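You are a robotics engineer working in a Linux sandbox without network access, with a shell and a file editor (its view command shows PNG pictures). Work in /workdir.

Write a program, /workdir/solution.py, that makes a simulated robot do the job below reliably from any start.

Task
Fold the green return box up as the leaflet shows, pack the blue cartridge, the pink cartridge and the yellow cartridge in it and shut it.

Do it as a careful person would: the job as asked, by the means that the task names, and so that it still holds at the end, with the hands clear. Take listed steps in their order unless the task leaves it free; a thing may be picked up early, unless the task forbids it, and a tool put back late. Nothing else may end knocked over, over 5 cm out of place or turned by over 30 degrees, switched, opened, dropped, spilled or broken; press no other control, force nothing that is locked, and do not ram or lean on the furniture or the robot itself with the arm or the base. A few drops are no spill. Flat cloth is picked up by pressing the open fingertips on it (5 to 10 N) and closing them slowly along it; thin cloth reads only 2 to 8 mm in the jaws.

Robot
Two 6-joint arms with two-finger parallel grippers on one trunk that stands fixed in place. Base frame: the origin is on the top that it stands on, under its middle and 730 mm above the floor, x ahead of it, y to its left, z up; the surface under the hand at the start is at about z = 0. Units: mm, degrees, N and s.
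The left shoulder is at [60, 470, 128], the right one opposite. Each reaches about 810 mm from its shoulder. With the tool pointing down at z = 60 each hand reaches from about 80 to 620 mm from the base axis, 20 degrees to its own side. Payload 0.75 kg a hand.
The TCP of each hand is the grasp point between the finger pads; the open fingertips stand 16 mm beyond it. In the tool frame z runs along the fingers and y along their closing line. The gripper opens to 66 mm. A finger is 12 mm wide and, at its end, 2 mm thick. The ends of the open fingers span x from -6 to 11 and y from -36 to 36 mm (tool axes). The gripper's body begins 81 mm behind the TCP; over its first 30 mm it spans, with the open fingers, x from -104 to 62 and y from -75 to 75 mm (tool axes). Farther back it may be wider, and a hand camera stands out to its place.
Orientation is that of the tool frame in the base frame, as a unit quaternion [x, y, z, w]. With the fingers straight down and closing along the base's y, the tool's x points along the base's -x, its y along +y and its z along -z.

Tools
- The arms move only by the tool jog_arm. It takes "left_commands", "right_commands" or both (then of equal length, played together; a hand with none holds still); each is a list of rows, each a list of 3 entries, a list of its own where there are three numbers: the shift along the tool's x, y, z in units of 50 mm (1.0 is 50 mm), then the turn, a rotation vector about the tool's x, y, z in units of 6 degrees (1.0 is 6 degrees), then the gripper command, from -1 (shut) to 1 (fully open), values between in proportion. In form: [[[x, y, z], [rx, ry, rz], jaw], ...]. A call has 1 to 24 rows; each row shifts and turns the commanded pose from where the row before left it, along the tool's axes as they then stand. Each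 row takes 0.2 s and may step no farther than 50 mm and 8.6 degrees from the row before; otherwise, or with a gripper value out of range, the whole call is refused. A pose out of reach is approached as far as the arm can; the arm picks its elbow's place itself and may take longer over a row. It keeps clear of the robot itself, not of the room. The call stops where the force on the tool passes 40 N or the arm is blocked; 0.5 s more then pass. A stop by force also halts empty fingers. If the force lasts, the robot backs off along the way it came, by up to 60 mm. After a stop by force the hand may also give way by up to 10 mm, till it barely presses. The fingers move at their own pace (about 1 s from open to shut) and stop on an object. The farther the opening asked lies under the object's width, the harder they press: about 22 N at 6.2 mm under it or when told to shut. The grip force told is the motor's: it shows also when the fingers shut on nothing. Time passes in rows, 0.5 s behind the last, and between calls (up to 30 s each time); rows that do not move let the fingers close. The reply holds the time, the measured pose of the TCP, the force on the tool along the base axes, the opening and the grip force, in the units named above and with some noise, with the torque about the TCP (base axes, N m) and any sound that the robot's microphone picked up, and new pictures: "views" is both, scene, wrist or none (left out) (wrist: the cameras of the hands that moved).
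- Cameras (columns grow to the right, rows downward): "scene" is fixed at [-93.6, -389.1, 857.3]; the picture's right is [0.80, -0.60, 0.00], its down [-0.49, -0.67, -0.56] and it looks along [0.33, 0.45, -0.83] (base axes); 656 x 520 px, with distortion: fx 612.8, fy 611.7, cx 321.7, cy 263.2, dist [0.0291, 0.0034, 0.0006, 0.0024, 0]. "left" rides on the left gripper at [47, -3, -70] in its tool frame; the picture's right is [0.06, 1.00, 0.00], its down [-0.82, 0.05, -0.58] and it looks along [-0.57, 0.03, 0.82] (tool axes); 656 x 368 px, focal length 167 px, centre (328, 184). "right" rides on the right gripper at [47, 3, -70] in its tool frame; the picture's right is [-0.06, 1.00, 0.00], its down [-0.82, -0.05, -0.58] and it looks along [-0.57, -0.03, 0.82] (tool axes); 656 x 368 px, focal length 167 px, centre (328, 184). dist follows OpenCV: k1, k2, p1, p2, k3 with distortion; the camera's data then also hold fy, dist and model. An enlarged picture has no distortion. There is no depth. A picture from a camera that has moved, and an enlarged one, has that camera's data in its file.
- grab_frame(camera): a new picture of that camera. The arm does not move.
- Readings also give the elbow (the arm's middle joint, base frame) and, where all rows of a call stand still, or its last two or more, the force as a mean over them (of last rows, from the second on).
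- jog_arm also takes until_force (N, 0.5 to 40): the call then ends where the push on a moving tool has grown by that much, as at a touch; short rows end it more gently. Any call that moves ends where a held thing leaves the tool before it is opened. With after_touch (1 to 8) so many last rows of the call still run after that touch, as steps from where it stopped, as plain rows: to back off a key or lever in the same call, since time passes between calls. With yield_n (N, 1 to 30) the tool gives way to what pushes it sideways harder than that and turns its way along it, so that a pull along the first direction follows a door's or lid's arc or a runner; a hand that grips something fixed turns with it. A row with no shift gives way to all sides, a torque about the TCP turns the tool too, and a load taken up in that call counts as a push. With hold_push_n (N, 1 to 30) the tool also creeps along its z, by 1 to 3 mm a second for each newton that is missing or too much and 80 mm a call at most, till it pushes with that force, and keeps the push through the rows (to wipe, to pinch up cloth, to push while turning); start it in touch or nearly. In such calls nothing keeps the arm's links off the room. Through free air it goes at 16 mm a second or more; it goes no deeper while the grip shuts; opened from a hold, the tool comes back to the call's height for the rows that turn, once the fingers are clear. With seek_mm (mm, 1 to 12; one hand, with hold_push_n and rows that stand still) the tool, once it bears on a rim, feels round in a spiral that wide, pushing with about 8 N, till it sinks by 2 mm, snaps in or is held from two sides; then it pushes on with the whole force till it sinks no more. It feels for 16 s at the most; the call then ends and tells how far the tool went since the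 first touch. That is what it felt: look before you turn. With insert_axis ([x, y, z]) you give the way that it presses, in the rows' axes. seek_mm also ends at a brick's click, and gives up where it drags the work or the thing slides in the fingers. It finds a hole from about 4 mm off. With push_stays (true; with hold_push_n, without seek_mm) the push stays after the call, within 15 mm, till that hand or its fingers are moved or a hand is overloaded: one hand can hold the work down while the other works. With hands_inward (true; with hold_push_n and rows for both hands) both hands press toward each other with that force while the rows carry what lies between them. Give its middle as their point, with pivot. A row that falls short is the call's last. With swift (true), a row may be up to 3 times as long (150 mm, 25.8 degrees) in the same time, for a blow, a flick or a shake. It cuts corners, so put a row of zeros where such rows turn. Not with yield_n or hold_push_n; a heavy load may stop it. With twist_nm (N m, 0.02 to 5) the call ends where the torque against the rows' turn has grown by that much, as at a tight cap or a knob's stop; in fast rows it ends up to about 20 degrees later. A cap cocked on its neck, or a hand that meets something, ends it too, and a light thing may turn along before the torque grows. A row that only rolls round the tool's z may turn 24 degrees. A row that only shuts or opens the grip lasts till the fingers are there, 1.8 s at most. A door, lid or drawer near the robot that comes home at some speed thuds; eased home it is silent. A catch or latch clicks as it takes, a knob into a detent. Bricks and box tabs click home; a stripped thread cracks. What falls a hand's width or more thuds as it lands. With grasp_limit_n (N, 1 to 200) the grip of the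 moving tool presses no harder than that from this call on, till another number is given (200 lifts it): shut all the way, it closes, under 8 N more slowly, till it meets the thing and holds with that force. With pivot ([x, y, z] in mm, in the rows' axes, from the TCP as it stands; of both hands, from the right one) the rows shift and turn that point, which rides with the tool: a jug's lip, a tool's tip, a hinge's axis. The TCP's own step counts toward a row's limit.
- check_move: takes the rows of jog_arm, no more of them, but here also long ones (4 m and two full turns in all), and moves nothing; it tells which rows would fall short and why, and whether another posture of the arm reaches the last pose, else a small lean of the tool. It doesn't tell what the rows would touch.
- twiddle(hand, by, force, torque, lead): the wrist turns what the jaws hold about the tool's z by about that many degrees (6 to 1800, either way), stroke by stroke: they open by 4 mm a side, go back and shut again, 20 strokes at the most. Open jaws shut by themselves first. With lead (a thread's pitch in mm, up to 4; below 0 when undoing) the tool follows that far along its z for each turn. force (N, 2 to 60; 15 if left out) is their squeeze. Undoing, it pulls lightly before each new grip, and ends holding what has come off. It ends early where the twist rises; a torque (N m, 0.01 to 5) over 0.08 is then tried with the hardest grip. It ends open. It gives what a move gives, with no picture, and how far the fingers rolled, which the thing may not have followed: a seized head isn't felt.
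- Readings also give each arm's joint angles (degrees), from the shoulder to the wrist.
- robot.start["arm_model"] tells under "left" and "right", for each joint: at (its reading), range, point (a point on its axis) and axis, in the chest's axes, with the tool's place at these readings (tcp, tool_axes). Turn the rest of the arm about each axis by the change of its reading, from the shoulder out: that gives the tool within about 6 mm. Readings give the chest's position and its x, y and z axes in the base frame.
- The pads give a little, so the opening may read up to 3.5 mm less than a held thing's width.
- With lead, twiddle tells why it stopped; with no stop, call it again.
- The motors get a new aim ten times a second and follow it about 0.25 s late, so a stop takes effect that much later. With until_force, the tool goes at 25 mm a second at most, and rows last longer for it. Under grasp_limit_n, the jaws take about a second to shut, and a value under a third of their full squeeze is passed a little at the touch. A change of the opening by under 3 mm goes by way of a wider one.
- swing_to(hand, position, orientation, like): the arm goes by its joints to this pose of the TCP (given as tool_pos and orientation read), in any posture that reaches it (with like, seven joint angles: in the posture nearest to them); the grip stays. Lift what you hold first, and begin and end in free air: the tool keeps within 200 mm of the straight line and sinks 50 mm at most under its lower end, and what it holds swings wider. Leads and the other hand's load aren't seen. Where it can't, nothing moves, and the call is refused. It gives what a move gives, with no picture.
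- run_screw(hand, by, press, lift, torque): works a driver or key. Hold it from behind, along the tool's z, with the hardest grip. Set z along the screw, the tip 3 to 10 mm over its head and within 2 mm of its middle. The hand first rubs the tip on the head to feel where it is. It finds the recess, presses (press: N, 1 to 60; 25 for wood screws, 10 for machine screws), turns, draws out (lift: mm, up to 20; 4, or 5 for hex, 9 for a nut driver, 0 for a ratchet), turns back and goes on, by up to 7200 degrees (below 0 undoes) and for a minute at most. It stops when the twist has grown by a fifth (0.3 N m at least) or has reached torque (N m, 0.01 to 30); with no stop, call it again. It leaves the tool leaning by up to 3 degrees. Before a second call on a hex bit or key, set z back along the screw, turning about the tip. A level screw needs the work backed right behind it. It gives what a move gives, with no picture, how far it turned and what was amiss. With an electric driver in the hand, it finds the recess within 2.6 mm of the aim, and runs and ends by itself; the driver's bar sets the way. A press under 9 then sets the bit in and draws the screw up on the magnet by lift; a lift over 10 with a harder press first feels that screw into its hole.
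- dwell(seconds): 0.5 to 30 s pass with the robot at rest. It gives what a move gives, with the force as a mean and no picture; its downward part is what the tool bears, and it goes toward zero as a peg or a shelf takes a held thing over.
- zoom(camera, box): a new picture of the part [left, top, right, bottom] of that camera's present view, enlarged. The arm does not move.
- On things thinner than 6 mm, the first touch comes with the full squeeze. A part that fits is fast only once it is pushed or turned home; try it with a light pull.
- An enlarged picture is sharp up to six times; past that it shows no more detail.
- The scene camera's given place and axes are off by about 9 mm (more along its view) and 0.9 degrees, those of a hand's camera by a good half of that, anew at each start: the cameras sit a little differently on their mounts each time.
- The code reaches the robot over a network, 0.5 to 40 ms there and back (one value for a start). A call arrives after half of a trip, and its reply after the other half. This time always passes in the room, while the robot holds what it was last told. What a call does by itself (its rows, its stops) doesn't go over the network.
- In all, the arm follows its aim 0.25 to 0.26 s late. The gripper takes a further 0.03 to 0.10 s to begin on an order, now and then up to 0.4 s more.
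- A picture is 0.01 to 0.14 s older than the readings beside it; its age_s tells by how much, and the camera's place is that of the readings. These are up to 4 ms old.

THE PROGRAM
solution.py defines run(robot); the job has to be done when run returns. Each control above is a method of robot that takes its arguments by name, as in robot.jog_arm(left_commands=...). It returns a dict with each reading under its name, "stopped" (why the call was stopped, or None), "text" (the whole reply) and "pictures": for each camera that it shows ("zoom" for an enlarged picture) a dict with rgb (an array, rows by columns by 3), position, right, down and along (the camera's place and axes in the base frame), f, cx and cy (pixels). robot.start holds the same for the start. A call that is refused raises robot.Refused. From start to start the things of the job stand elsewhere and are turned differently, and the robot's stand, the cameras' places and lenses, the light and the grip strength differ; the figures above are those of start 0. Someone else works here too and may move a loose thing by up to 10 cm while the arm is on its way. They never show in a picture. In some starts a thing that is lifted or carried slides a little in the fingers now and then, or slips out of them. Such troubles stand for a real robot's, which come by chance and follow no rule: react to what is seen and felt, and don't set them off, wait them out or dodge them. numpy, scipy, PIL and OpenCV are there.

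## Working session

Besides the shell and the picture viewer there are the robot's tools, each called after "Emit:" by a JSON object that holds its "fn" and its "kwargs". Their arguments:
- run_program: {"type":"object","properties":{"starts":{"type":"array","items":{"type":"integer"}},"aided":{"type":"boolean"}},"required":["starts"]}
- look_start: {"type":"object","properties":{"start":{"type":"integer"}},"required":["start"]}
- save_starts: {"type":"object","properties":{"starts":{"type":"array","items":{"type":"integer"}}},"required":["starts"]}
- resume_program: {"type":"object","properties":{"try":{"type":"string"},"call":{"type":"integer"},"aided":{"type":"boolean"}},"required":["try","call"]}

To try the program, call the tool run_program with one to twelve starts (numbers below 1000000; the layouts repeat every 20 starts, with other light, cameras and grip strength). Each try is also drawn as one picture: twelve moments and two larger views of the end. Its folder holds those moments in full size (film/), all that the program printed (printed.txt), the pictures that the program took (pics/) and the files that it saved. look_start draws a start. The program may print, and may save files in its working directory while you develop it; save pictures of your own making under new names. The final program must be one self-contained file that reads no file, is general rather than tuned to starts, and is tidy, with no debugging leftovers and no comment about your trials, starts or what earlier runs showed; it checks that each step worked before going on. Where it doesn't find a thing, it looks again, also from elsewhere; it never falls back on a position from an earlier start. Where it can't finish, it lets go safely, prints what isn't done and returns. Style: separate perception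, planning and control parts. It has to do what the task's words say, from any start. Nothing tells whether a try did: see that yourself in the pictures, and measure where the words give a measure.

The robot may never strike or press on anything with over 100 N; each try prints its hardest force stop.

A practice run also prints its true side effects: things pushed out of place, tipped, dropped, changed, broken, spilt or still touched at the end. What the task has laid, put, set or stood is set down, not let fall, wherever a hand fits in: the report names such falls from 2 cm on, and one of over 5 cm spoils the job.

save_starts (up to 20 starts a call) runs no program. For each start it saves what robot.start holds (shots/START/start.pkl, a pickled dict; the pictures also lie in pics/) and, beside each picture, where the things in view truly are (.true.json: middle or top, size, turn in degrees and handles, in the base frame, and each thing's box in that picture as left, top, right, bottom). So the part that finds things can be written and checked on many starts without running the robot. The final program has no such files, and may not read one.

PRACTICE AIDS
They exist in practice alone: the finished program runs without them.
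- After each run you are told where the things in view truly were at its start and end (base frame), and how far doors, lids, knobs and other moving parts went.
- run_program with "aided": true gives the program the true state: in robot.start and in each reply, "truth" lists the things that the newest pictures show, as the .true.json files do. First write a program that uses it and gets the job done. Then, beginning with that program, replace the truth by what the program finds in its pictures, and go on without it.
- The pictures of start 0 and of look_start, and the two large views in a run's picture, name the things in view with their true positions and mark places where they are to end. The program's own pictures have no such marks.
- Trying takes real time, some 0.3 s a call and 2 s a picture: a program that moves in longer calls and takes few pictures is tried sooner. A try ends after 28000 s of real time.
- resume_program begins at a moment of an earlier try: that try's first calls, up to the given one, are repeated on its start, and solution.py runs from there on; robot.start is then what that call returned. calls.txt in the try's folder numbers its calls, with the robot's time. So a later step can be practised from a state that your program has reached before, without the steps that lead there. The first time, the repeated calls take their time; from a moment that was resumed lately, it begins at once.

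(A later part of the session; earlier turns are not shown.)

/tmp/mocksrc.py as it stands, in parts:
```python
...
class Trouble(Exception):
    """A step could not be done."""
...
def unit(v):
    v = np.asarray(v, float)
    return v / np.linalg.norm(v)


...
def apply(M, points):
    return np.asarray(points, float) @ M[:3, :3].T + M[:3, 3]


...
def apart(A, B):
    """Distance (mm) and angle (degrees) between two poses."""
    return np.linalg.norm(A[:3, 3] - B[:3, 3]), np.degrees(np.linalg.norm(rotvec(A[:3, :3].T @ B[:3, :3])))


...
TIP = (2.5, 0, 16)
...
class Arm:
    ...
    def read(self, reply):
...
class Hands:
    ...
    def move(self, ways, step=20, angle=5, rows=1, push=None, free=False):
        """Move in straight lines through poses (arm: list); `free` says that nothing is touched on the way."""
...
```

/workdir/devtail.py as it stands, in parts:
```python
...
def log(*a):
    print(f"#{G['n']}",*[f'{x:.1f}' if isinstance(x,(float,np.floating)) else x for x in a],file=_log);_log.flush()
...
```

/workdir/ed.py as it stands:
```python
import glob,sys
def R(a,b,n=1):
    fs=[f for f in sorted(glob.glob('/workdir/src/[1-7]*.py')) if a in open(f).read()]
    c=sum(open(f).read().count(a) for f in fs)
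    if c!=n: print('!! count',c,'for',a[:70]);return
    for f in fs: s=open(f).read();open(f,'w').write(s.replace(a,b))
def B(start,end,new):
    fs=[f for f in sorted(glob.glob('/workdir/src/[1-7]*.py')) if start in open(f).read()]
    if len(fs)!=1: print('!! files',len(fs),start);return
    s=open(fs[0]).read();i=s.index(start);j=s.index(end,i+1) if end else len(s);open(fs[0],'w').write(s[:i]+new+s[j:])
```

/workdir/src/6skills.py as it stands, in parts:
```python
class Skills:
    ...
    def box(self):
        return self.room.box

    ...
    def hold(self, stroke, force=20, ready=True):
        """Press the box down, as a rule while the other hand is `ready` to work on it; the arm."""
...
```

Emit:
{"fn": "run_program", "kwargs": {"starts": [12,6,10,15,7,3,2,4], "aided": true}}

```text
start 12: the program ran to its end; ended at 461 s after 299 calls; force stops 0; side effects: none; picture: runs/065_start12/film.png
truly, at the start (base frame, mm): green return box middle [221.0, 225.0, 2.0], turned 69.0 degrees; blue cartridge middle [154.0, 15.0, 8.0], turned -103.0 degrees; green return box inside top [220.0, 226.0, 3.0], turned 69.0 degrees; pink cartridge middle [243.0, -45.0, 8.0], turned 45.0 degrees; yellow cartridge middle [302.0, -203.0, 8.0], turned -94.0 degrees; green return box right front ear middle [343.0, 297.0, 2.0], turned to -0.0 degrees (shut 90.0, open 0.0); green return box front wall middle [306.0, 193.0, 2.0], turned to -0.0 degrees (shut 90.0, open 0.0); green return box wall top middle [336.0, 181.0, 2.0], turned to -0.0 degrees (shut 90.0, open 0.0); green return box right side middle [261.0, 329.0, 2.0], turned to -0.0 degrees (shut 90.0, open 0.0); green return box inner wall middle [366.0, 169.0, 2.0], turned to -0.0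 degrees (shut 90.0, open 0.0); leaflet middle [513.0, 152.0, 133.0], turned -91.0 degrees; green return box right back ear middle [179.0, 360.0, 2.0], turned to 0.0 degrees (shut 90.0, open 0.0); green return box left front ear middle [263.0, 91.0, 2.0], turned to -0.0 degrees (shut 90.0, open 0.0); green return box back wall middle [136.0, 258.0, 2.0], turned to -0.0 degrees (shut 90.0, open 0.0); green return box left side middle [181.0, 122.0, 2.0], turned to -0.0 degrees (shut 90.0, open 0.0); green return box left back ear middle [100.0, 154.0, 2.0], turned to 0.0 degrees (shut 90.0, open 0.0)
truly, at the end (base frame, mm): green return box middle [214.0, 79.0, 2.0], turned 3.0 degrees; blue cartridge middle [418.0, -136.0, 8.0], turned 180.0 degrees; green return box inside top [214.0, 81.0, 3.0], turned 3.0 degrees; pink cartridge middle [420.0, -209.0, 8.0], turned -1.0 degrees; yellow cartridge middle [302.0, -203.0, 8.0], turned -94.0 degrees; green return box lid flap middle [199.0, 335.0, 2.0], turned to 0.2 degrees (shut 90.0, open 0.0); green return box right lid wing middle [301.0, 264.0, 2.0], turned to 0.3 degrees (shut 90.0, open 0.0); green return box lid middle [203.0, 255.0, 2.0], turned to -0.0 degrees (shut 90.0, open 0.0); guide post middle [169.0, 641.0, 43.0], turned 90.0 degrees; green return box left lid wing middle [106.0, 252.0, 2.0], turned to 0.3 degrees (shut 90.0, open 0.0); guide post middle [121.0, 641.0, 43.0], turned 90.0 degrees; green return box right back ear middle [319.0, 173.0, 2.0], turned to 0.2 degrees (shut 90.0, open 0.0); green return box back wall middle [209.0, 170.0, 2.0], turned to 0.0 degrees (shut 90.0, open 0.0); wing nut middle [290.0, 665.0, 12.0], turned -90.0 degrees; wing nut middle [235.0, 665.0, 12.0],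 turned -90.0 degrees; guide post middle [169.0, 689.0, 43.0], turned 90.0 degrees
truly, parts that move: green return box right front ear turns from 90 (shut) to 0 (open) degrees: -0 at the start, -0 to -0 on the way, 0 at the end; green return box front wall turns from 90 (shut) to 0 (open) degrees: -0 at the start, -0 to 0.1 on the way, 0 at the end; green return box wall top turns from 90 (shut) to 0 (open) degrees: -0 at the start, -0.1 to -0 on the way, -0.1 at the end; green return box right side turns from 90 (shut) to 0 (open) degrees: -0 at the start, -0 to 0.3 on the way, 0.3 at the end; green return box inner wall turns from 90 (shut) to 0 (open) degrees: -0 at the start, -0 to 0.2 on the way, 0.1 at the end; green return box right back ear turns from 90 (shut) to 0 (open) degrees: 0 at the start, 0 to 0.2 on the way, 0.2 at the end; green return box left front ear turns from 90 (shut) to 0 (open) degrees: -0 at the start, -0 to -0 on the way, 0 at the end; green return box back wall turns from 90 (shut) to 0 (open) degrees: -0 at the start, -0 to -0 on the way, 0 at the end
done

start 6: the program ran to its end; ended at 334 s after 179 calls; force stops 0; side effects: none; picture: runs/065_start6/film.png
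truly, at the start (base frame, mm): green return box middle [251.0, 197.0, 2.0], turned -153.0 degrees; blue cartridge middle [179.0, -54.0, 8.0], turned 145.0 degrees; green return box inside top [252.0, 195.0, 3.0], turned -153.0 degrees; pink cartridge middle [449.0, -160.0, 8.0], turned 108.0 degrees; yellow cartridge middle [306.0, -235.0, 8.0], turned 64.0 degrees; green return box lid flap middle [369.0, -32.0, 2.0], turned to -0.0 degrees (shut 90.0, open 0.0); green return box right lid wing middle [246.0, -7.0, 2.0], turned to 0.0 degrees (shut 90.0, open 0.0); green return box lid middle [332.0, 40.0, 2.0], turned to -0.0 degrees (shut 90.0, open 0.0); green return box back wall middle [293.0, 116.0, 2.0], turned to -0.0 degrees (shut 90.0, open 0.0); green return box left side middle [349.0, 247.0, 2.0], turned to -0.0 degrees (shut 90.0, open 0.0); green return box left back ear middle [389.0, 169.0, 2.0], turned to 0.0 degrees (shut 90.0, open 0.0); green return box front wall middle [209.0, 277.0, 2.0], turned to -0.0 degrees (shut 90.0, open 0.0); green return box left front ear middle [309.0, 325.0, 2.0], turned to -0.0 degrees (shut 90.0, open 0.0); green return box left lid wing middle [420.0, 82.0, 2.0], turned to 0.0 degrees (shut 90.0, open 0.0); green return box right side middle [153.0, 146.0, 2.0], turned to -0.0 degrees (shut 90.0, open 0.0); green return box wall top middle [194.0, 306.0, 2.0], turned to -0.0 degrees (shut 90.0, open 0.0)
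truly, at the end (base frame, mm): green return box middle [238.0, -51.0, 2.0], turned -176.0 degrees; blue cartridge middle [423.0, 317.0, 8.0], turned 91.0 degrees; green return box inside top [239.0, -53.0, 3.0], turned -176.0 degrees; pink cartridge middle [449.0, -160.0, 8.0], turned 108.0 degrees; yellow cartridge middle [421.0, -283.0, 8.0], turned 0.0 degrees; green return box lid flap middle [255.0, -308.0, 2.0], turned to 0.2 degrees (shut 90.0, open 0.0); guide post middle [221.0, 591.0, 43.0], turned 90.0 degrees; green return box lid middle [249.0, -227.0, 2.0], turned to -0.0 degrees (shut 90.0, open 0.0); green return box left lid wing middle [347.0, -224.0, 2.0], turned to 0.2 degrees (shut 90.0, open 0.0); green return box right lid wing middle [152.0, -236.0, 2.0], turned to 0.3 degrees (shut 90.0, open 0.0); green return box back wall middle [244.0, -142.0, 2.0], turned to 0.0 degrees (shut 90.0, open 0.0); green return box left back ear middle [354.0, -132.0, 2.0], turned to 0.1 degrees (shut 90.0, open 0.0); green return box right back ear middle [134.0, -146.0, 2.0], turned to 0.1 degrees (shut 90.0, open 0.0); green return box inner wall middle [229.0, 103.0, 2.0], turned to 0.2 degrees (shut 90.0, open 0.0); green return box wall top middle [231.0, 72.0, 2.0], turned to -0.2 degrees (shut 90.0, open 0.0); green return box front wall middle [233.0, 39.0, 2.0], turned to 0.0 degrees (shut 90.0, open 0.0)
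truly, parts that move: green return box lid flap turns from 90 (shut) to 0 (open) degrees: -0 at the start, -0 to 0.2 on the way, 0.2 at the end; green return box right lid wing turns from 90 (shut) to 0 (open) degrees: 0 at the start, 0 to 0.3 on the way, 0.3 at the end; green return box lid turns from 90 (shut) to 0 (open) degrees: -0 at the start, -0 to -0 on the way, -0 at the end; green return box back wall turns from 90 (shut) to 0 (open) degrees: -0 at the start, -0 to -0 on the way, 0 at the end; green return box left side turns from 90 (shut) to 0 (open) degrees: -0 at the start, -0 to 0.2 on the way, 0.2 at the end; green return box left back ear turns from 90 (shut) to 0 (open) degrees: 0 at the start, 0 to 0.1 on the way, 0.1 at the end; green return box front wall turns from 90 (shut) to 0 (open) degrees: -0 at the start, -0 to -0 on the way, 0 at the end; green return box left front ear turns from 90 (shut) to 0 (open) degrees: -0 at the start, -0 to 0.1 on the way, 0.1 at the end
done

start 10: the program ran to its end; ended at 325 s after 162 calls; force stops 0; side effects: none; picture: runs/065_start10/film.png
truly, at the start (base frame, mm): green return box middle [146.0, 195.0, 2.0], turned 22.0 degrees; blue cartridge middle [137.0, -206.0, 8.0], turned 113.0 degrees; green return box inside top [145.0, 196.0, 3.0], turned 22.0 degrees; pink cartridge middle [268.0, -20.0, 8.0], turned 158.0 degrees; yellow cartridge middle [174.0, -74.0, 8.0], turned 20.0 degrees; green return box inner wall middle [205.0, 51.0, 2.0], turned to -0.0 degrees (shut 90.0, open 0.0); green return box wall top middle [192.0, 81.0, 2.0], turned to -0.0 degrees (shut 90.0, open 0.0); leaflet middle [448.0, 250.0, 133.0], turned -92.0 degrees; green return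 box front wall middle [180.0, 111.0, 2.0], turned to -0.0 degrees (shut 90.0, open 0.0); green return box right front ear middle [281.0, 155.0, 2.0], turned to -0.0 degrees (shut 90.0, open 0.0); green return box left front ear middle [77.0, 72.0, 2.0], turned to -0.0 degrees (shut 90.0, open 0.0); green return box right side middle [249.0, 236.0, 2.0], turned to -0.0 degrees (shut 90.0, open 0.0); green return box right back ear middle [215.0, 317.0, 2.0], turned to 0.0 degrees (shut 90.0, open 0.0); green return box left side middle [44.0, 153.0, 2.0], turned to -0.0 degrees (shut 90.0, open 0.0); green return box right lid wing middle [169.0, 397.0, 2.0], turned to 0.0 degrees (shut 90.0, open 0.0); green return box back wall middle [112.0, 279.0, 2.0], turned to -0.0 degrees (shut 90.0, open 0.0)
truly, at the end (base frame, mm): green return box middle [181.0, 94.0, 2.0], turned 16.0 degrees; blue cartridge middle [137.0, -206.0, 8.0], turned 113.0 degrees; green return box inside top [180.0, 96.0, 3.0], turned 16.0 degrees; pink cartridge middle [415.0, -70.0, 8.0], turned 0.0 degrees; yellow cartridge middle [415.0, -140.0, 8.0], turned 0.0 degrees; green return box right lid wing middle [227.0, 293.0, 2.0], turned to 0.1 degrees (shut 90.0, open 0.0); leaflet middle [448.0, 250.0, 133.0], turned -92.0 degrees; green return box lid flap middle [111.0, 342.0, 2.0], turned to 0.0 degrees (shut 90.0, open 0.0); green return box lid middle [133.0, 264.0, 2.0], turned to 0.1 degrees (shut 90.0, open 0.0); green return box right back ear middle [264.0, 209.0, 2.0], turned to 0.2 degrees (shut 90.0, open 0.0); guide post middle [119.0, 641.0, 43.0], turned 90.0 degrees; green return box back wall middle [156.0, 182.0, 2.0], turned to 0.0 degrees (shut 90.0, open 0.0);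 wing nut middle [240.0, 665.0, 12.0], turned -90.0 degrees; bale marker middle [300.0, 665.0, 9.0], turned -90.0 degrees; wing nut middle [185.0, 665.0, 12.0], turned -90.0 degrees; green return box left lid wing middle [38.0, 240.0, 2.0], turned to 0.5 degrees (shut 90.0, open 0.0)
truly, parts that move: green return box inner wall turns from 90 (shut) to 0 (open) degrees: -0 at the start, -0 to 0.1 on the way, 0.1 at the end; green return box wall top turns from 90 (shut) to 0 (open) degrees: -0 at the start, -0.1 to -0 on the way, -0.1 at the end; green return box front wall turns from 90 (shut) to 0 (open) degrees: -0 at the start, -0 to -0 on the way, -0 at the end; green return box right front ear turns from 90 (shut) to 0 (open) degrees: -0 at the start, -0 to -0 on the way, -0 at the end; green return box left front ear turns from 90 (shut) to 0 (open) degrees: -0 at the start, -0 to -0 on the way, -0 at the end; green return box right side turns from 90 (shut) to 0 (open) degrees: -0 at the start, -0 to 0.2 on the way, 0.2 at the end; green return box right back ear turns from 90 (shut) to 0 (open) degrees: 0 at the start, 0 to 0.2 on the way, 0.2 at the end; green return box left side turns from 90 (shut) to 0 (open) degrees: -0 at the start, -0 to 0.3 on the way, 0.3 at the end
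done

start 15: the program ran to its end; ended at 308 s after 145 calls; force stops 0; side effects: none; picture: runs/065_start15/film.png
truly, at the start (base frame, mm): green return box middle [88.0, 271.0, 2.0], turned 0.0 degrees; blue cartridge middle [124.0, -195.0, 8.0], turned -71.0 degrees; green return box inside top [88.0, 272.0, 3.0], turned 0.0 degrees; pink cartridge middle [228.0, -219.0, 8.0], turned -2.0 degrees; yellow cartridge middle [152.0, -39.0, 8.0], turned 16.0 degrees; leaflet middle [423.0, 99.0, 133.0], turned -98.0 degrees; green return box right side middle [199.0, 270.0, 2.0], turned to -0.0 degrees (shut 90.0, open 0.0); green return box right front ear middle [198.0, 183.0, 2.0], turned to -0.0 degrees (shut 90.0, open 0.0); green return box right back ear middle [199.0, 358.0, 2.0], turned to 0.0 degrees (shut 90.0, open 0.0); green return box right lid wing middle [186.0, 450.0, 2.0], turned to 0.0 degrees (shut 90.0, open 0.0); green return box front wall middle [88.0, 180.0, 2.0], turned to -0.0 degrees (shut 90.0, open 0.0); green return box wall top middle [87.0, 147.0, 2.0], turned to -0.0 degrees (shut 90.0, open 0.0); green return box back wall middle [88.0, 361.0, 2.0], turned to -0.0 degrees (shut 90.0, open 0.0); green return box inner wall middle [87.0, 115.0, 2.0], turned to -0.0 degrees (shut 90.0, open 0.0); green return box lid middle [88.0, 447.0, 2.0], turned to -0.0 degrees (shut 90.0, open 0.0)
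truly, at the end (base frame, mm): green return box middle [154.0, 89.0, 2.0], turned 8.0 degrees; blue cartridge middle [124.0, -195.0, 8.0], turned -71.0 degrees; green return box inside top [154.0, 91.0, 3.0], turned 8.0 degrees; pink cartridge middle [228.0, -219.0, 8.0], turned -2.0 degrees; yellow cartridge middle [418.0, -214.0, 8.0], turned 0.0 degrees; green return box right lid wing middle [225.0, 281.0, 2.0], turned to 0.2 degrees (shut 90.0, open 0.0); green return box lid flap middle [117.0, 343.0, 2.0], turned to 0.1 degrees (shut 90.0, open 0.0); green return box lid middle [128.0, 264.0, 2.0], turned to 0.0 degrees (shut 90.0, open 0.0); green return box right back ear middle [251.0, 192.0, 2.0], turned to 0.2 degrees (shut 90.0, open 0.0); guide post middle [119.0, 641.0, 43.0], turned 90.0 degrees; bale marker middle [300.0, 665.0, 9.0], turned -90.0 degrees; wing nut middle [240.0, 665.0, 12.0], turned -90.0 degrees; green return box back wall middle [141.0, 179.0, 2.0], turned to -0.0 degrees (shut 90.0, open 0.0); guide post middle [71.0, 641.0, 43.0], turned 90.0 degrees; guide post middle [119.0, 689.0, 43.0], turned 90.0 degrees; leaflet middle [423.0, 99.0, 133.0], turned -98.0 degrees
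truly, parts that move: green return box right side turns from 90 (shut) to 0 (open) degrees: -0 at the start, -0 to 0.2 on the way, 0.2 at the end; green return box right front ear turns from 90 (shut) to 0 (open) degrees: -0 at the start, -0 to -0 on the way, 0 at the end; green return box right back ear turns from 90 (shut) to 0 (open) degrees: 0 at the start, 0 to 0.2 on the way, 0.2 at the end; green return box right lid wing turns from 90 (shut) to 0 (open) degrees: 0 at the start, 0 to 0.2 on the way, 0.2 at the end; green return box front wall turns from 90 (shut) to 0 (open) degrees: -0 at the start, -0 to -0 on the way, 0 at the end; green return box wall top turns from 90 (shut) to 0 (open) degrees: -0 at the start, -0.1 to -0 on the way, -0.1 at the end; green return box back wall turns from 90 (shut) to 0 (open) degrees: -0 at the start, -0.1 to -0 on the way, -0 at the end; green return box inner wall turns from 90 (shut) to 0 (open) degrees: -0 at the start, -0 to 0.1 on the way, 0.1 at the end
done

start 7: the program ran to its end; ended at 262 s after 127 calls; force stops 0; side effects: none; picture: runs/065_start7/film.png
truly, at the start (base frame, mm): green return box middle [170.0, 201.0, 2.0], turned 1.0 degrees; blue cartridge middle [228.0, -38.0, 8.0], turned -15.0 degrees; green return box inside top [170.0, 203.0, 3.0], turned 1.0 degrees; pink cartridge middle [249.0, -237.0, 8.0], turned -133.0 degrees; yellow cartridge middle [379.0, -103.0, 8.0], turned -108.0 degrees; green return box right front ear middle [282.0, 116.0, 2.0], turned to -0.0 degrees (shut 90.0, open 0.0); green return box right side middle [281.0, 203.0, 2.0], turned to -0.0 degrees (shut 90.0, open 0.0); green return box inner wall middle [173.0, 46.0, 2.0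], turned to -0.0 degrees (shut 90.0, open 0.0); green return box wall top middle [173.0, 78.0, 2.0], turned to -0.0 degrees (shut 90.0, open 0.0); green return box right back ear middle [279.0, 291.0, 2.0], turned to 0.0 degrees (shut 90.0, open 0.0); green return box front wall middle [172.0, 110.0, 2.0], turned to -0.0 degrees (shut 90.0, open 0.0); green return box back wall middle [168.0, 292.0, 2.0], turned to -0.0 degrees (shut 90.0, open 0.0); leaflet middle [568.0, 192.0, 133.0], turned -91.0 degrees; green return box right lid wing middle [264.0, 382.0, 2.0], turned to 0.0 degrees (shut 90.0, open 0.0); green return box lid middle [166.0, 377.0, 2.0], turned to -0.0 degrees (shut 90.0, open 0.0); green return box left side middle [59.0, 199.0, 2.0], turned to -0.0 degrees (shut 90.0, open 0.0)
truly, at the end (base frame, mm): green return box middle [226.0, 60.0, 2.0], turned 3.0 degrees; blue cartridge middle [452.0, -102.0, 8.0], turned 90.0 degrees; green return box inside top [226.0, 62.0, 3.0], turned 3.0 degrees; pink cartridge middle [249.0, -237.0, 8.0], turned -133.0 degrees; yellow cartridge middle [379.0, -103.0, 8.0], turned -108.0 degrees; green return box lid flap middle [212.0, 317.0, 2.0], turned to 0.0 degrees (shut 90.0, open 0.0); green return box right lid wing middle [314.0, 245.0, 2.0], turned to 0.0 degrees (shut 90.0, open 0.0); green return box lid middle [217.0, 236.0, 2.0], turned to -0.0 degrees (shut 90.0, open 0.0); guide post middle [219.0, 641.0, 43.0], turned 90.0 degrees; guide post middle [171.0, 641.0, 43.0], turned 90.0 degrees; green return box left lid wing middle [119.0, 234.0, 2.0], turned to 0.1 degrees (shut 90.0, open 0.0); guide post middle [219.0, 689.0, 43.0], turned 90.0 degrees; wing nut middle [340.0, 665.0,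 12.0], turned -90.0 degrees; guide post middle [171.0, 689.0, 43.0], turned 90.0 degrees; green return box back wall middle [221.0, 151.0, 2.0], turned to 0.0 degrees (shut 90.0, open 0.0); green return box right back ear middle [332.0, 154.0, 2.0], turned to 0.3 degrees (shut 90.0, open 0.0)
truly, parts that move: green return box right front ear turns from 90 (shut) to 0 (open) degrees: -0 at the start, -0 to 0.1 on the way, 0.1 at the end; green return box right side turns from 90 (shut) to 0 (open) degrees: -0 at the start, -0 to 0.2 on the way, 0.2 at the end; green return box inner wall turns from 90 (shut) to 0 (open) degrees: -0 at the start, -0 to -0 on the way, 0 at the end; green return box wall top turns from 90 (shut) to 0 (open) degrees: -0 at the start, -0 to -0 on the way, 0 at the end; green return box right back ear turns from 90 (shut) to 0 (open) degrees: 0 at the start, 0 to 0.3 on the way, 0.3 at the end; green return box front wall turns from 90 (shut) to 0 (open) degrees: -0 at the start, -0 to -0 on the way, 0 at the end; green return box back wall turns from 90 (shut) to 0 (open) degrees: -0 at the start, -0 to -0 on the way, 0 at the end; green return box right lid wing turns from 90 (shut) to 0 (open) degrees: 0 at the start, 0 to 0 on the way, 0 at the end
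done

start 3: the program ran to its end; ended at 414 s after 282 calls; force stops 0; side effects: none; picture: runs/065_start3/film.png
truly, at the start (base frame, mm): green return box middle [143.0, 134.0, 2.0], turned -21.0 degrees; blue cartridge middle [234.0, -64.0, 8.0], turned -19.0 degrees; green return box inside top [144.0, 135.0, 3.0], turned -21.0 degrees; pink cartridge middle [347.0, 15.0, 8.0], turned 167.0 degrees; yellow cartridge middle [217.0, -208.0, 8.0], turned 133.0 degrees; leaflet middle [514.0, 120.0, 133.0], turned -90.0 degrees; green return box right back ear middle [278.0, 177.0, 2.0], turned to 0.0 degrees (shut 90.0, open 0.0); green return box right lid wing middle [298.0, 267.0, 2.0], turned to 0.0 degrees (shut 90.0, open 0.0); green return box right side middle [247.0, 95.0, 2.0], turned to -0.0 degrees (shut 90.0, open 0.0); green return box back wall middle [175.0, 219.0, 2.0], turned to -0.0 degrees (shut 90.0, open 0.0); green return box lid middle [206.0, 299.0, 2.0], turned to -0.0 degrees (shut 90.0, open 0.0); green return box right front ear middle [216.0, 13.0, 2.0], turned to -0.0 degrees (shut 90.0, open 0.0); green return box lid flap middle [234.0, 374.0, 2.0], turned to -0.0 degrees (shut 90.0, open 0.0); green return box front wall middle [111.0, 49.0, 2.0], turned to -0.0 degrees (shut 90.0, open 0.0); green return box left lid wing middle [115.0, 336.0, 2.0], turned to 0.0 degrees (shut 90.0, open 0.0); green return box wall top middle [100.0, 19.0, 2.0], turned to -0.0 degrees (shut 90.0, open 0.0)
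truly, at the end (base frame, mm): green return box middle [221.0, 59.0, 2.0], turned -3.0 degrees; blue cartridge middle [415.0, -176.0, 8.0], turned 0.0 degrees; green return box inside top [221.0, 60.0, 3.0], turned -3.0 degrees; pink cartridge middle [418.0, -242.0, 8.0], turned -179.0 degrees; yellow cartridge middle [217.0, -208.0, 8.0], turned 133.0 degrees; green return box lid flap middle [236.0, 315.0, 2.0], turned to 0.1 degrees (shut 90.0, open 0.0); guide post middle [169.0, 591.0, 43.0], turned 90.0 degrees; green return box lid middle [232.0, 235.0, 2.0], turned to 0.0 degrees (shut 90.0, open 0.0); guide post middle [121.0, 591.0, 43.0], turned 90.0 degrees; green return box right lid wing middle [329.0, 232.0, 2.0], turned to 0.3 degrees (shut 90.0, open 0.0); wing nut middle [235.0, 615.0, 12.0], turned -90.0 degrees; wing nut middle [290.0, 615.0, 12.0], turned -90.0 degrees; guide post middle [169.0, 639.0, 43.0], turned 90.0 degrees; green return box left lid wing middle [134.0, 243.0, 2.0], turned to 0.2 degrees (shut 90.0, open 0.0); bale marker middle [350.0, 615.0, 9.0], turned -90.0 degrees; guide post middle [121.0, 639.0, 43.0], turned 90.0 degrees
truly, parts that move: green return box right back ear turns from 90 (shut) to 0 (open) degrees: 0 at the start, 0 to 0.2 on the way, 0.1 at the end; green return box right lid wing turns from 90 (shut) to 0 (open) degrees: 0 at the start, 0 to 0.3 on the way, 0.3 at the end; green return box right side turns from 90 (shut) to 0 (open) degrees: -0 at the start, -0 to 0.2 on the way, 0.1 at the end; green return box back wall turns from 90 (shut) to 0 (open) degrees: -0 at the start, -0 to -0 on the way, 0 at the end; green return box lid turns from 90 (shut) to 0 (open) degrees: -0 at the start, -0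 to -0 on the way, 0 at the end; green return box right front ear turns from 90 (shut) to 0 (open) degrees: -0 at the start, -0 to 0.1 on the way, 0.1 at the end; green return box lid flap turns from 90 (shut) to 0 (open) degrees: -0 at the start, -0 to 0.1 on the way, 0.1 at the end; green return box front wall turns from 90 (shut) to 0 (open) degrees: -0 at the start, -0 to -0 on the way, -0 at the end
done

start 2: the program ran to its end; ended at 343 s after 208 calls; force stops 0; side effects: none; picture: runs/065_start2/film.png
truly, at the start (base frame, mm): green return box middle [208.0, 85.0, 2.0], turned 50.0 degrees; blue cartridge middle [220.0, -245.0, 8.0], turned 104.0 degrees; green return box inside top [206.0, 86.0, 3.0], turned 50.0 degrees; pink cartridge middle [341.0, -148.0, 8.0], turned 17.0 degrees; yellow cartridge middle [535.0, -198.0, 8.0], turned -174.0 degrees; green return box right front ear middle [346.0, 114.0, 2.0], turned to -0.0 degrees (shut 90.0, open 0.0); green return box front wall middle [277.0, 27.0, 2.0], turned to -0.0 degrees (shut 90.0, open 0.0); green return box wall top middle [302.0, 6.0, 2.0], turned to -0.0 degrees (shut 90.0, open 0.0); green return box right side middle [279.0, 170.0, 2.0], turned to -0.0 degrees (shut 90.0, open 0.0); green return box inner wall middle [326.0, -14.0, 2.0], turned to -0.0 degrees (shut 90.0, open 0.0); leaflet middle [602.0, 117.0, 133.0], turned -89.0 degrees; green return box right back ear middle [211.0, 226.0, 2.0], turned to 0.0 degrees (shut 90.0, open 0.0); green return box left front ear middle [204.0, -56.0, 2.0], turned to -0.0 degrees (shut 90.0, open 0.0); green return box back wall middle [138.0, 144.0, 2.0], turned to -0.0 degrees (shut 90.0, open 0.0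); green return box left side middle [137.0, 0.0, 2.0], turned to -0.0 degrees (shut 90.0, open 0.0); green return box left back ear middle [69.0, 57.0, 2.0], turned to 0.0 degrees (shut 90.0, open 0.0)
truly, at the end (base frame, mm): green return box middle [241.0, 50.0, 2.0], turned 3.0 degrees; blue cartridge middle [220.0, -245.0, 8.0], turned 104.0 degrees; green return box inside top [241.0, 51.0, 3.0], turned 3.0 degrees; pink cartridge middle [423.0, -144.0, 8.0], turned 1.0 degrees; yellow cartridge middle [535.0, -198.0, 8.0], turned -174.0 degrees; green return box lid flap middle [230.0, 306.0, 2.0], turned to 0.3 degrees (shut 90.0, open 0.0); guide post middle [269.0, 591.0, 43.0], turned 90.0 degrees; guide post middle [221.0, 591.0, 43.0], turned 90.0 degrees; guide post middle [269.0, 639.0, 43.0], turned 90.0 degrees; green return box right lid wing middle [331.0, 233.0, 2.0], turned to 0.2 degrees (shut 90.0, open 0.0); green return box lid middle [233.0, 226.0, 2.0], turned to 0.0 degrees (shut 90.0, open 0.0); guide post middle [221.0, 639.0, 43.0], turned 90.0 degrees; wing nut middle [335.0, 615.0, 12.0], turned -90.0 degrees; wing nut middle [390.0, 615.0, 12.0], turned -90.0 degrees; green return box left lid wing middle [135.0, 224.0, 2.0], turned to 0.5 degrees (shut 90.0, open 0.0); bale marker middle [450.0, 615.0, 9.0], turned -90.0 degrees
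truly, parts that move: green return box right front ear turns from 90 (shut) to 0 (open) degrees: -0 at the start, -0 to -0 on the way, 0 at the end; green return box front wall turns from 90 (shut) to 0 (open) degrees: -0 at the start, -0 to -0 on the way, 0 at the end; green return box wall top turns from 90 (shut) to 0 (open) degrees: -0 at the start, -0.2 to -0 on the way, -0.1 at the end; green return box right side turns from 90 (shut) to 0 (open) degrees: -0 at the start, -0 to 0.1 on the way, 0.1 at the end; green return box inner wall turns from 90 (shut) to 0 (open) degrees: -0 at the start, -0 to 0.2 on the way, 0.1 at the end; green return box right back ear turns from 90 (shut) to 0 (open) degrees: 0 at the start, 0 to 0.1 on the way, 0.1 at the end; green return box left front ear turns from 90 (shut) to 0 (open) degrees: -0 at the start, -0 to -0 on the way, 0 at the end; green return box back wall turns from 90 (shut) to 0 (open) degrees: -0 at the start, -0 to -0 on the way, -0 at the end
done

start 4: the program ran to its end; ended at 398 s after 257 calls; force stops 0; side effects: none; picture: runs/065_start4/film.png
truly, at the start (base frame, mm): green return box middle [269.0, 260.0, 2.0], turned -24.0 degrees; blue cartridge middle [314.0, -14.0, 8.0], turned 104.0 degrees; green return box inside top [270.0, 262.0, 3.0], turned -24.0 degrees; pink cartridge middle [138.0, 5.0, 8.0], turned -15.0 degrees; yellow cartridge middle [293.0, -169.0, 8.0], turned 165.0 degrees; green return box right back ear middle [406.0, 294.0, 2.0], turned to 0.0 degrees (shut 90.0, open 0.0); green return box right lid wing middle [432.0, 383.0, 2.0], turned to 0.0 degrees (shut 90.0, open 0.0); green return box back wall middle [306.0, 343.0, 2.0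], turned to -0.0 degrees (shut 90.0, open 0.0); green return box lid middle [342.0, 421.0, 2.0], turned to -0.0 degrees (shut 90.0, open 0.0); green return box right side middle [370.0, 214.0, 2.0], turned to -0.0 degrees (shut 90.0, open 0.0); green return box right front ear middle [333.0, 135.0, 2.0], turned to -0.0 degrees (shut 90.0, open 0.0); green return box lid flap middle [375.0, 494.0, 2.0], turned to -0.0 degrees (shut 90.0, open 0.0); leaflet middle [588.0, 192.0, 133.0], turned -92.0 degrees; green return box inner wall middle [205.0, 119.0, 2.0], turned to -0.0 degrees (shut 90.0, open 0.0); green return box left lid wing middle [254.0, 464.0, 2.0], turned to 0.0 degrees (shut 90.0, open 0.0); green return box left back ear middle [204.0, 385.0, 2.0], turned to 0.0 degrees (shut 90.0, open 0.0)
truly, at the end (base frame, mm): green return box middle [222.0, 57.0, 2.0], turned -5.0 degrees; blue cartridge middle [416.0, -43.0, 8.0], turned 89.0 degrees; green return box inside top [222.0, 59.0, 3.0], turned -5.0 degrees; pink cartridge middle [410.0, -151.0, 8.0], turned 0.0 degrees; yellow cartridge middle [410.0, -217.0, 8.0], turned 178.0 degrees; green return box lid flap middle [243.0, 313.0, 2.0], turned to 0.1 degrees (shut 90.0, open 0.0); green return box lid middle [236.0, 233.0, 2.0], turned to 0.0 degrees (shut 90.0, open 0.0); green return box right lid wing middle [334.0, 228.0, 2.0], turned to 0.9 degrees (shut 90.0, open 0.0); green return box left lid wing middle [139.0, 243.0, 2.0], turned to 0.5 degrees (shut 90.0, open 0.0); guide post middle [269.0, 691.0, 43.0], turned 90.0 degrees; guide post middle [221.0, 691.0, 43.0], turned 90.0 degrees; green return box back wall middle [229.0, 147.0, 2.0], turned to -0.0 degrees (shut 90.0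, open 0.0); green return box right back ear middle [339.0, 135.0, 2.0], turned to 0.1 degrees (shut 90.0, open 0.0); green return box left back ear middle [119.0, 153.0, 2.0], turned to 0.2 degrees (shut 90.0, open 0.0); guide post middle [269.0, 739.0, 43.0], turned 90.0 degrees; guide post middle [221.0, 739.0, 43.0], turned 90.0 degrees
truly, parts that move: green return box right back ear turns from 90 (shut) to 0 (open) degrees: 0 at the start, 0 to 0.2 on the way, 0.1 at the end; green return box right lid wing turns from 90 (shut) to 0 (open) degrees: 0 at the start, 0 to 0.9 on the way, 0.9 at the end; green return box back wall turns from 90 (shut) to 0 (open) degrees: -0 at the start, -0 to -0 on the way, -0 at the end; green return box lid turns from 90 (shut) to 0 (open) degrees: -0 at the start, -0 to -0 on the way, 0 at the end; green return box right side turns from 90 (shut) to 0 (open) degrees: -0 at the start, -0 to 0.1 on the way, 0.1 at the end; green return box right front ear turns from 90 (shut) to 0 (open) degrees: -0 at the start, -0 to 0.1 on the way, 0.1 at the end; green return box lid flap turns from 90 (shut) to 0 (open) degrees: -0 at the start, -0 to 0.1 on the way, 0.1 at the end; green return box inner wall turns from 90 (shut) to 0 (open) degrees: -0 at the start, -0.1 to 0.2 on the way, 0.1 at the end
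done
```

```bash
cd /workdir; head -8 /tmp/top.txt; for s in 12 6 10 15 7 3 2 4; do echo "== $s"; ./lg "065_start$s" | grep -E "TROUBLE|!|drag|CK|calib|STOP|Error" | cut -c1-170; done
```

```text
00:16:09
%CPU %MEM COMMAND;0.0 0.3 process_a+;0.0 0.0 kthreadd;0.0 0.0 pool_work+;0.0 0.0 kworker/R+;0.0 0.0 kworker/R+;
00:16:39
%CPU %MEM COMMAND;98.9 3.6 python3.13;9.9 0.4 python3.13;4.9 0.5 process_a+;4.9 3.7 python3.13;0.0 0.0 kthreadd;
00:17:09
%CPU %MEM COMMAND;4.9 0.4 python3.13;0.0 0.5 process_a+;0.0 0.0 kthreadd;0.0 0.0 pool_work+;0.0 0.0 kworker/R+;
00:17:39
%CPU %MEM COMMAND;4.9 0.0 kdamond.0;0.0 0.5 process_a+;0.0 0.0 kthreadd;0.0 0.0 pool_work+;0.0 0.0 kworker/R+;
== 12
#30 calib True s412 l304 l305 l227 l225 l287 r260 r293 r327 r219 s416 [0.3 0.5 0.4 0.4 0.4 0.3 0.5 0.6 0.6 0.3 0.4] [-1.6 -7.1 6.2 -0.8 0.5 0.5] [0.4 0.2 -0.5 -0.1 -0.8 1
#31 CK0 find the things clock 60 real 94 T[221 225 69] 
#86 drag [215. 55.] 68.7 [-4.3 -5.9 -0.6] T[221 62 58] 
#113 drag [215. 55.] 0.0 [-10.5 2.7 0.6] [5.9 0.3 0.4] T[218 50 20] 
#144 drag [215. 55.] -0.0 [-10.2 4. -0.3] [7. 1.2 0.1] T[221 52 8] 
#172 drag [215. 55.] -0.0 [-11.3 4.5 -0.4] [5.8 1.2 0.1] T[222 53 5] 
#200 drag [215. 55.] 0.0 [-12.6 4.7 -0.2] [2.5 0.4 0.1] T[222 53 4] 
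#219 drag [215. 55.] 3.4 [-7.2 -0.8 -0. ] T[220 55 3] 
#224 TROUBLE the box does not follow the hands set_stage:1555<lay_out:1991<attempt:1962
#240 drag [215. 85.] 3.1 [-0. 4.6 0.1] T[214 79 3] 
#299 calib True s503 l284 l353 l335 l225 l333 l366 l310 l349 l247 r298 r299 r349 r325 r380 r316 r276 r313 s502 [0.5 0.6 0.4 0.5 0.5 0.4 0.5 0.6 0.9 0.5 0.5 0.4 0.8 0.5 1.
#299 CK1 lay the blank ready clock 461 real 636 T[214 79 3] 
== 6
#33 calib True s489 l322 l322 l329 l338 l288 r312 r306 r270 r175 r312 s489 [0.4 0.3 0.4 0.4 0.4 0.4 0.4 0.4 0.4 0.3 0.4 0.4] [-12.4 -12.2 15.1 0.1 -0.7 0.9] [-1.3 0. -0.1
#34 CK0 find the things clock 70 real 113 T[251 197 -153] 
#95 drag [230. -55.] 180.0 [-3.6 -5.1 1. ] [-0.9 -0.2 2.1] T[247 -40 -177] 
#118 drag [230. -55.] -177.0 [-4.5 0.9 -0.1] T[240 -50 -177] 
#179 calib True s504 l292 l324 l303 l343 l273 l375 l318 l305 l240 r274 r322 r274 r228 r325 r345 r342 r358 r205 s504 [0.5 0.4 0.3 0.6 0.5 0.5 0.4 0.4 0.4 0.3 0.4 0.5 0.5 0
#179 CK1 lay the blank ready clock 334 real 446 T[238 -51 -176] 
== 10
#31 calib True s318 l261 l242 l205 l209 l293 r253 r242 r338 r255 s322 [0.4 0.3 0.4 0.5 0.3 0.3 0.4 0.4 0.3 0.3 0.4] [2. 14.8 -14.6 1.3 0.3 -0.3] [-0.5 0. -0.5 1.7 -1.4 -1
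#32 CK0 find the things clock 65 real 95 T[146 195 22] 
#99 drag [185. 85.] 12.0 [-2.4 -0.3 0.8] [4. -4. -0.3] T[180 96 16] 
#162 calib True s465 l290 l343 l287 l235 l356 l367 l312 l348 l252 r275 r285 r344 r306 r337 r319 r274 r299 s466 [0.4 0.4 0.4 0.4 0.4 0.3 0.5 0.5 0.4 0.4 0.4 0.4 0.4 0.4 0.
#162 CK1 lay the blank ready clock 325 real 399 T[181 94 16] 
== 15
#23 calib True s315 l257 l224 l193 l217 l281 r307 s315 [0.5 0.5 0.6 0.3 0.3 0.5 0.3 0.5] [-3. 6.7 0.1 -1. -0.9 -0.2] [-0.7 -0.2 -0.6 0.2 2.8 -0.5 3.7 2.4 -1.1 -0.4 0.2 0.
#24 CK0 find the things clock 50 real 71 T[88 271 0] 
#53 drag [162.1 102. ] 0.7 [3. -2. -1.1] T[161 103 7] 
#82 drag [152.8 91.5] 11.0 [7.2 0.5 0. ] [4.9 -3.8 0.5] T[153 91 9] 
#145 calib True s408 l239 l289 l253 l203 l301 l329 l306 l330 l231 r278 r270 r359 r321 r332 r313 r227 r295 s411 [0.6 0.5 0.6 0.6 0.5 0.5 0.4 0.6 0.4 0.3 0.5 0.3 0.4 0.5 1.
#145 CK1 lay the blank ready clock 308 real 395 T[154 89 8] 
== 7
#30 calib True s370 l277 l277 l326 l204 l283 r271 r258 r340 r- s370 [0.4 0.4 0.4 0.4 0.5 0.4 0.5 0.4 0.4 0.4] [-7.5 2.1 6. -0.1 -0.4 0.1] [-0.6 0.3 -0.9 2. 0.6 0.9 -4.5 1
#31 CK0 find the things clock 62 real 95 T[170 201 1] 
#65 drag [230. 55.] 1.1 [1.9 -3.8 -0.1] T[226 61 3] 
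#127 calib True s354 l268 l337 l337 l200 l297 l321 l298 l328 l224 r317 r307 r364 r339 r378 r342 r289 r317 s350 [0.5 0.5 0.3 0.4 0.5 0.6 0.5 0.6 0.5 0.5 0.4 0.5 0.5 1.1 0.
#127 CK1 lay the blank ready clock 262 real 327 T[226 60 3] 
== 3
#31 calib True s388 l264 l307 l337 l171 l276 r312 r309 r284 r315 s389 [0.4 0.4 0.5 0.5 0.5 0.4 0.4 0.5 0.3 0.5 0.4] [0.7 -0.3 11.3 -0.4 -0.2 -0. ] [-1.3 -0.1 0.3 3.6 -1.5
#32 CK0 find the things clock 70 real 108 T[143 134 -21] 
#95 drag [202.6 81. ] -6.9 [19.4 -3.7 0.9] [-1.8 -5.9 -0. ] T[170 95 -18] 
#130 drag [230. 55.] 0.0 [10.8 -1.8 0.8] [-0.3 -3. 0.1] T[208 63 -7] 
#159 drag [230. 55.] -0.0 [11.5 -1. 0.2] [-3. -4.2 0. ] T[216 59 -5] 
#188 drag [230. 55.] -0.0 [12.8 -0.1 0.3] [-3.6 -4.4 0. ] T[220 59 -4] 
#218 drag [230. 55.] -0.0 [13. 0.4 -0.1] [-3.4 -5. -0.1] T[221 59 -3] 
#282 calib True s510 l267 l341 l328 l206 l305 l359 l298 l317 l243 r288 r326 r348 r324 r367 r324 r287 r313 s509 [0.5 0.5 0.5 0.5 0.7 0.6 0.4 0.5 0.4 0.4 0.5 0.5 0.4 0.5 0.
#282 CK1 lay the blank ready clock 414 real 589 T[221 59 -3] 
== 2
#31 calib True s442 l306 l318 l- l210 l371 r348 r332 r323 r294 s443 [0.4 0.4 0.4 0.5 0.6 0.3 0.3 0.4 0.3 0.4] [2.7 -1.5 16.4 -0.4 -0.2 1.2] [-0.7 -0.3 0.6 0.8 2.6 0.8 0.6
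#32 CK0 find the things clock 63 real 98 T[208 85 50] 
#79 drag [230. 55.] -0.0 [-10.9 0.4 2.1] [8. -3. -0.1] T[226 52 15] 
#114 drag [230. 55.] -0.0 [-9.9 5.2 0.2] [6.4 1.4 -0.1] T[239 48 5] 
#143 drag [230. 55.] -0.0 [-11.3 4.4 -0.2] [6.8 0.1 -0.2] T[240 49 3] 
#208 calib True s427 l282 l360 l321 l202 l304 l343 l308 l340 l232 r316 r314 r370 r365 r387 r329 r275 r327 s423 [0.5 0.4 0.6 0.5 0.7 0.4 0.5 0.5 0.5 0.5 0.6 0.7 0.5 0.6 0.
#208 CK1 lay the blank ready clock 343 real 472 T[241 50 3] 
== 4
#33 calib True s499 l340 l329 l327 l230 l295 r337 r276 r298 r370 s501 [0.5 0.3 0.3 0.3 0.3 0.4 0.4 0.4 0.4 0.3 0.5] [14.9 -8.8 5.8 -0.6 0. 1.2] [-1.2 -0.8 0.5 0.3 1.2 -1.
#34 CK0 find the things clock 67 real 93 T[269 260 -24] 
#128 drag [230. 55.] 0.0 [3.3 0.3 0.5] [-4.4 -7. -0.2] T[220 84 -10] 
#164 drag [230. 55.] 0.0 [8.8 -5.4 -0.1] [-2.8 -4.2 -0.5] T[224 61 -5] 
#193 drag [230. 55.] -0.0 [12.7 -4. -0. ] [-7. -7.8 -0.3] T[224 58 -5] 
#257 calib True s501 l278 l356 l380 l210 l342 l355 l306 l330 l255 r308 r312 r357 r321 r375 r312 r- r303 s502 [0.6 0.4 0.3 0.4 0.4 0.4 0.4 0.3 0.7 0.4 0.6 0.5 0.5 0.4 0.5 
#257 CK1 lay the blank ready clock 398 real 512 T[222 57 -5] 
```

```bash
cd /workdir; cat > /tmp/e.py <<'E'
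exec(open('/workdir/ed.py').read())
R("self.hold(stroke, 13, ready=False)","self.hold(stroke, 11, ready=False)")
R("""        self.hands.move(ways, step=10, angle=3)
""","""        pulls = {arm: arm.push + 5 * unit(apply(way[-1], TIP) - apply(way[-2], TIP)) for arm, way in ways.items()}
        self.hands.move(ways, step=10, angle=3, push=pulls)
""")
R("""        for _ in range(6):
            if not (self.tow if self.box['front'] > 80 else self.drag)(self.stage):
                return
        raise Trouble('the box does not follow the hands')
""","""        for _ in range(5):
            if not (self.tow if self.box['front'] > 80 else self.drag)(self.stage):
                return
        if np.any(np.greater(apart(self.box.pose, self.stage), (40, 10))):
            raise Trouble('the box does not follow the hands')
""")
R("if apart(box.pose, goal)[1] > 4:","if apart(box.pose, goal)[1] > 5:")
R("if apart(box.pose, goal)[0] > 10:","if apart(box.pose, goal)[0] > 12:")
E
python /tmp/e.py; ./build "TRIES=dict(tries=3)"
cat > sm <<'E'
#!/bin/bash
# ./sm RUN [pattern] : troubles of all starts of a run
for d in runs/$1_start*; do echo "== ${d#runs/} $(grep -E 'CK|STOP' $d/log.txt | tail -1 | cut -c1-140)"; ./lg ${d#runs/} | grep -E "${2:-TROUBLE|Error}" | sed 's/<attempt:[0-9]*//; s/send:[0-9]*<//; s/follow:[0-9]*<move:[0-9]*<//' | cut -c1-${W:-170}; done
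E
chmod +x sm
```

```text
(no output)
```

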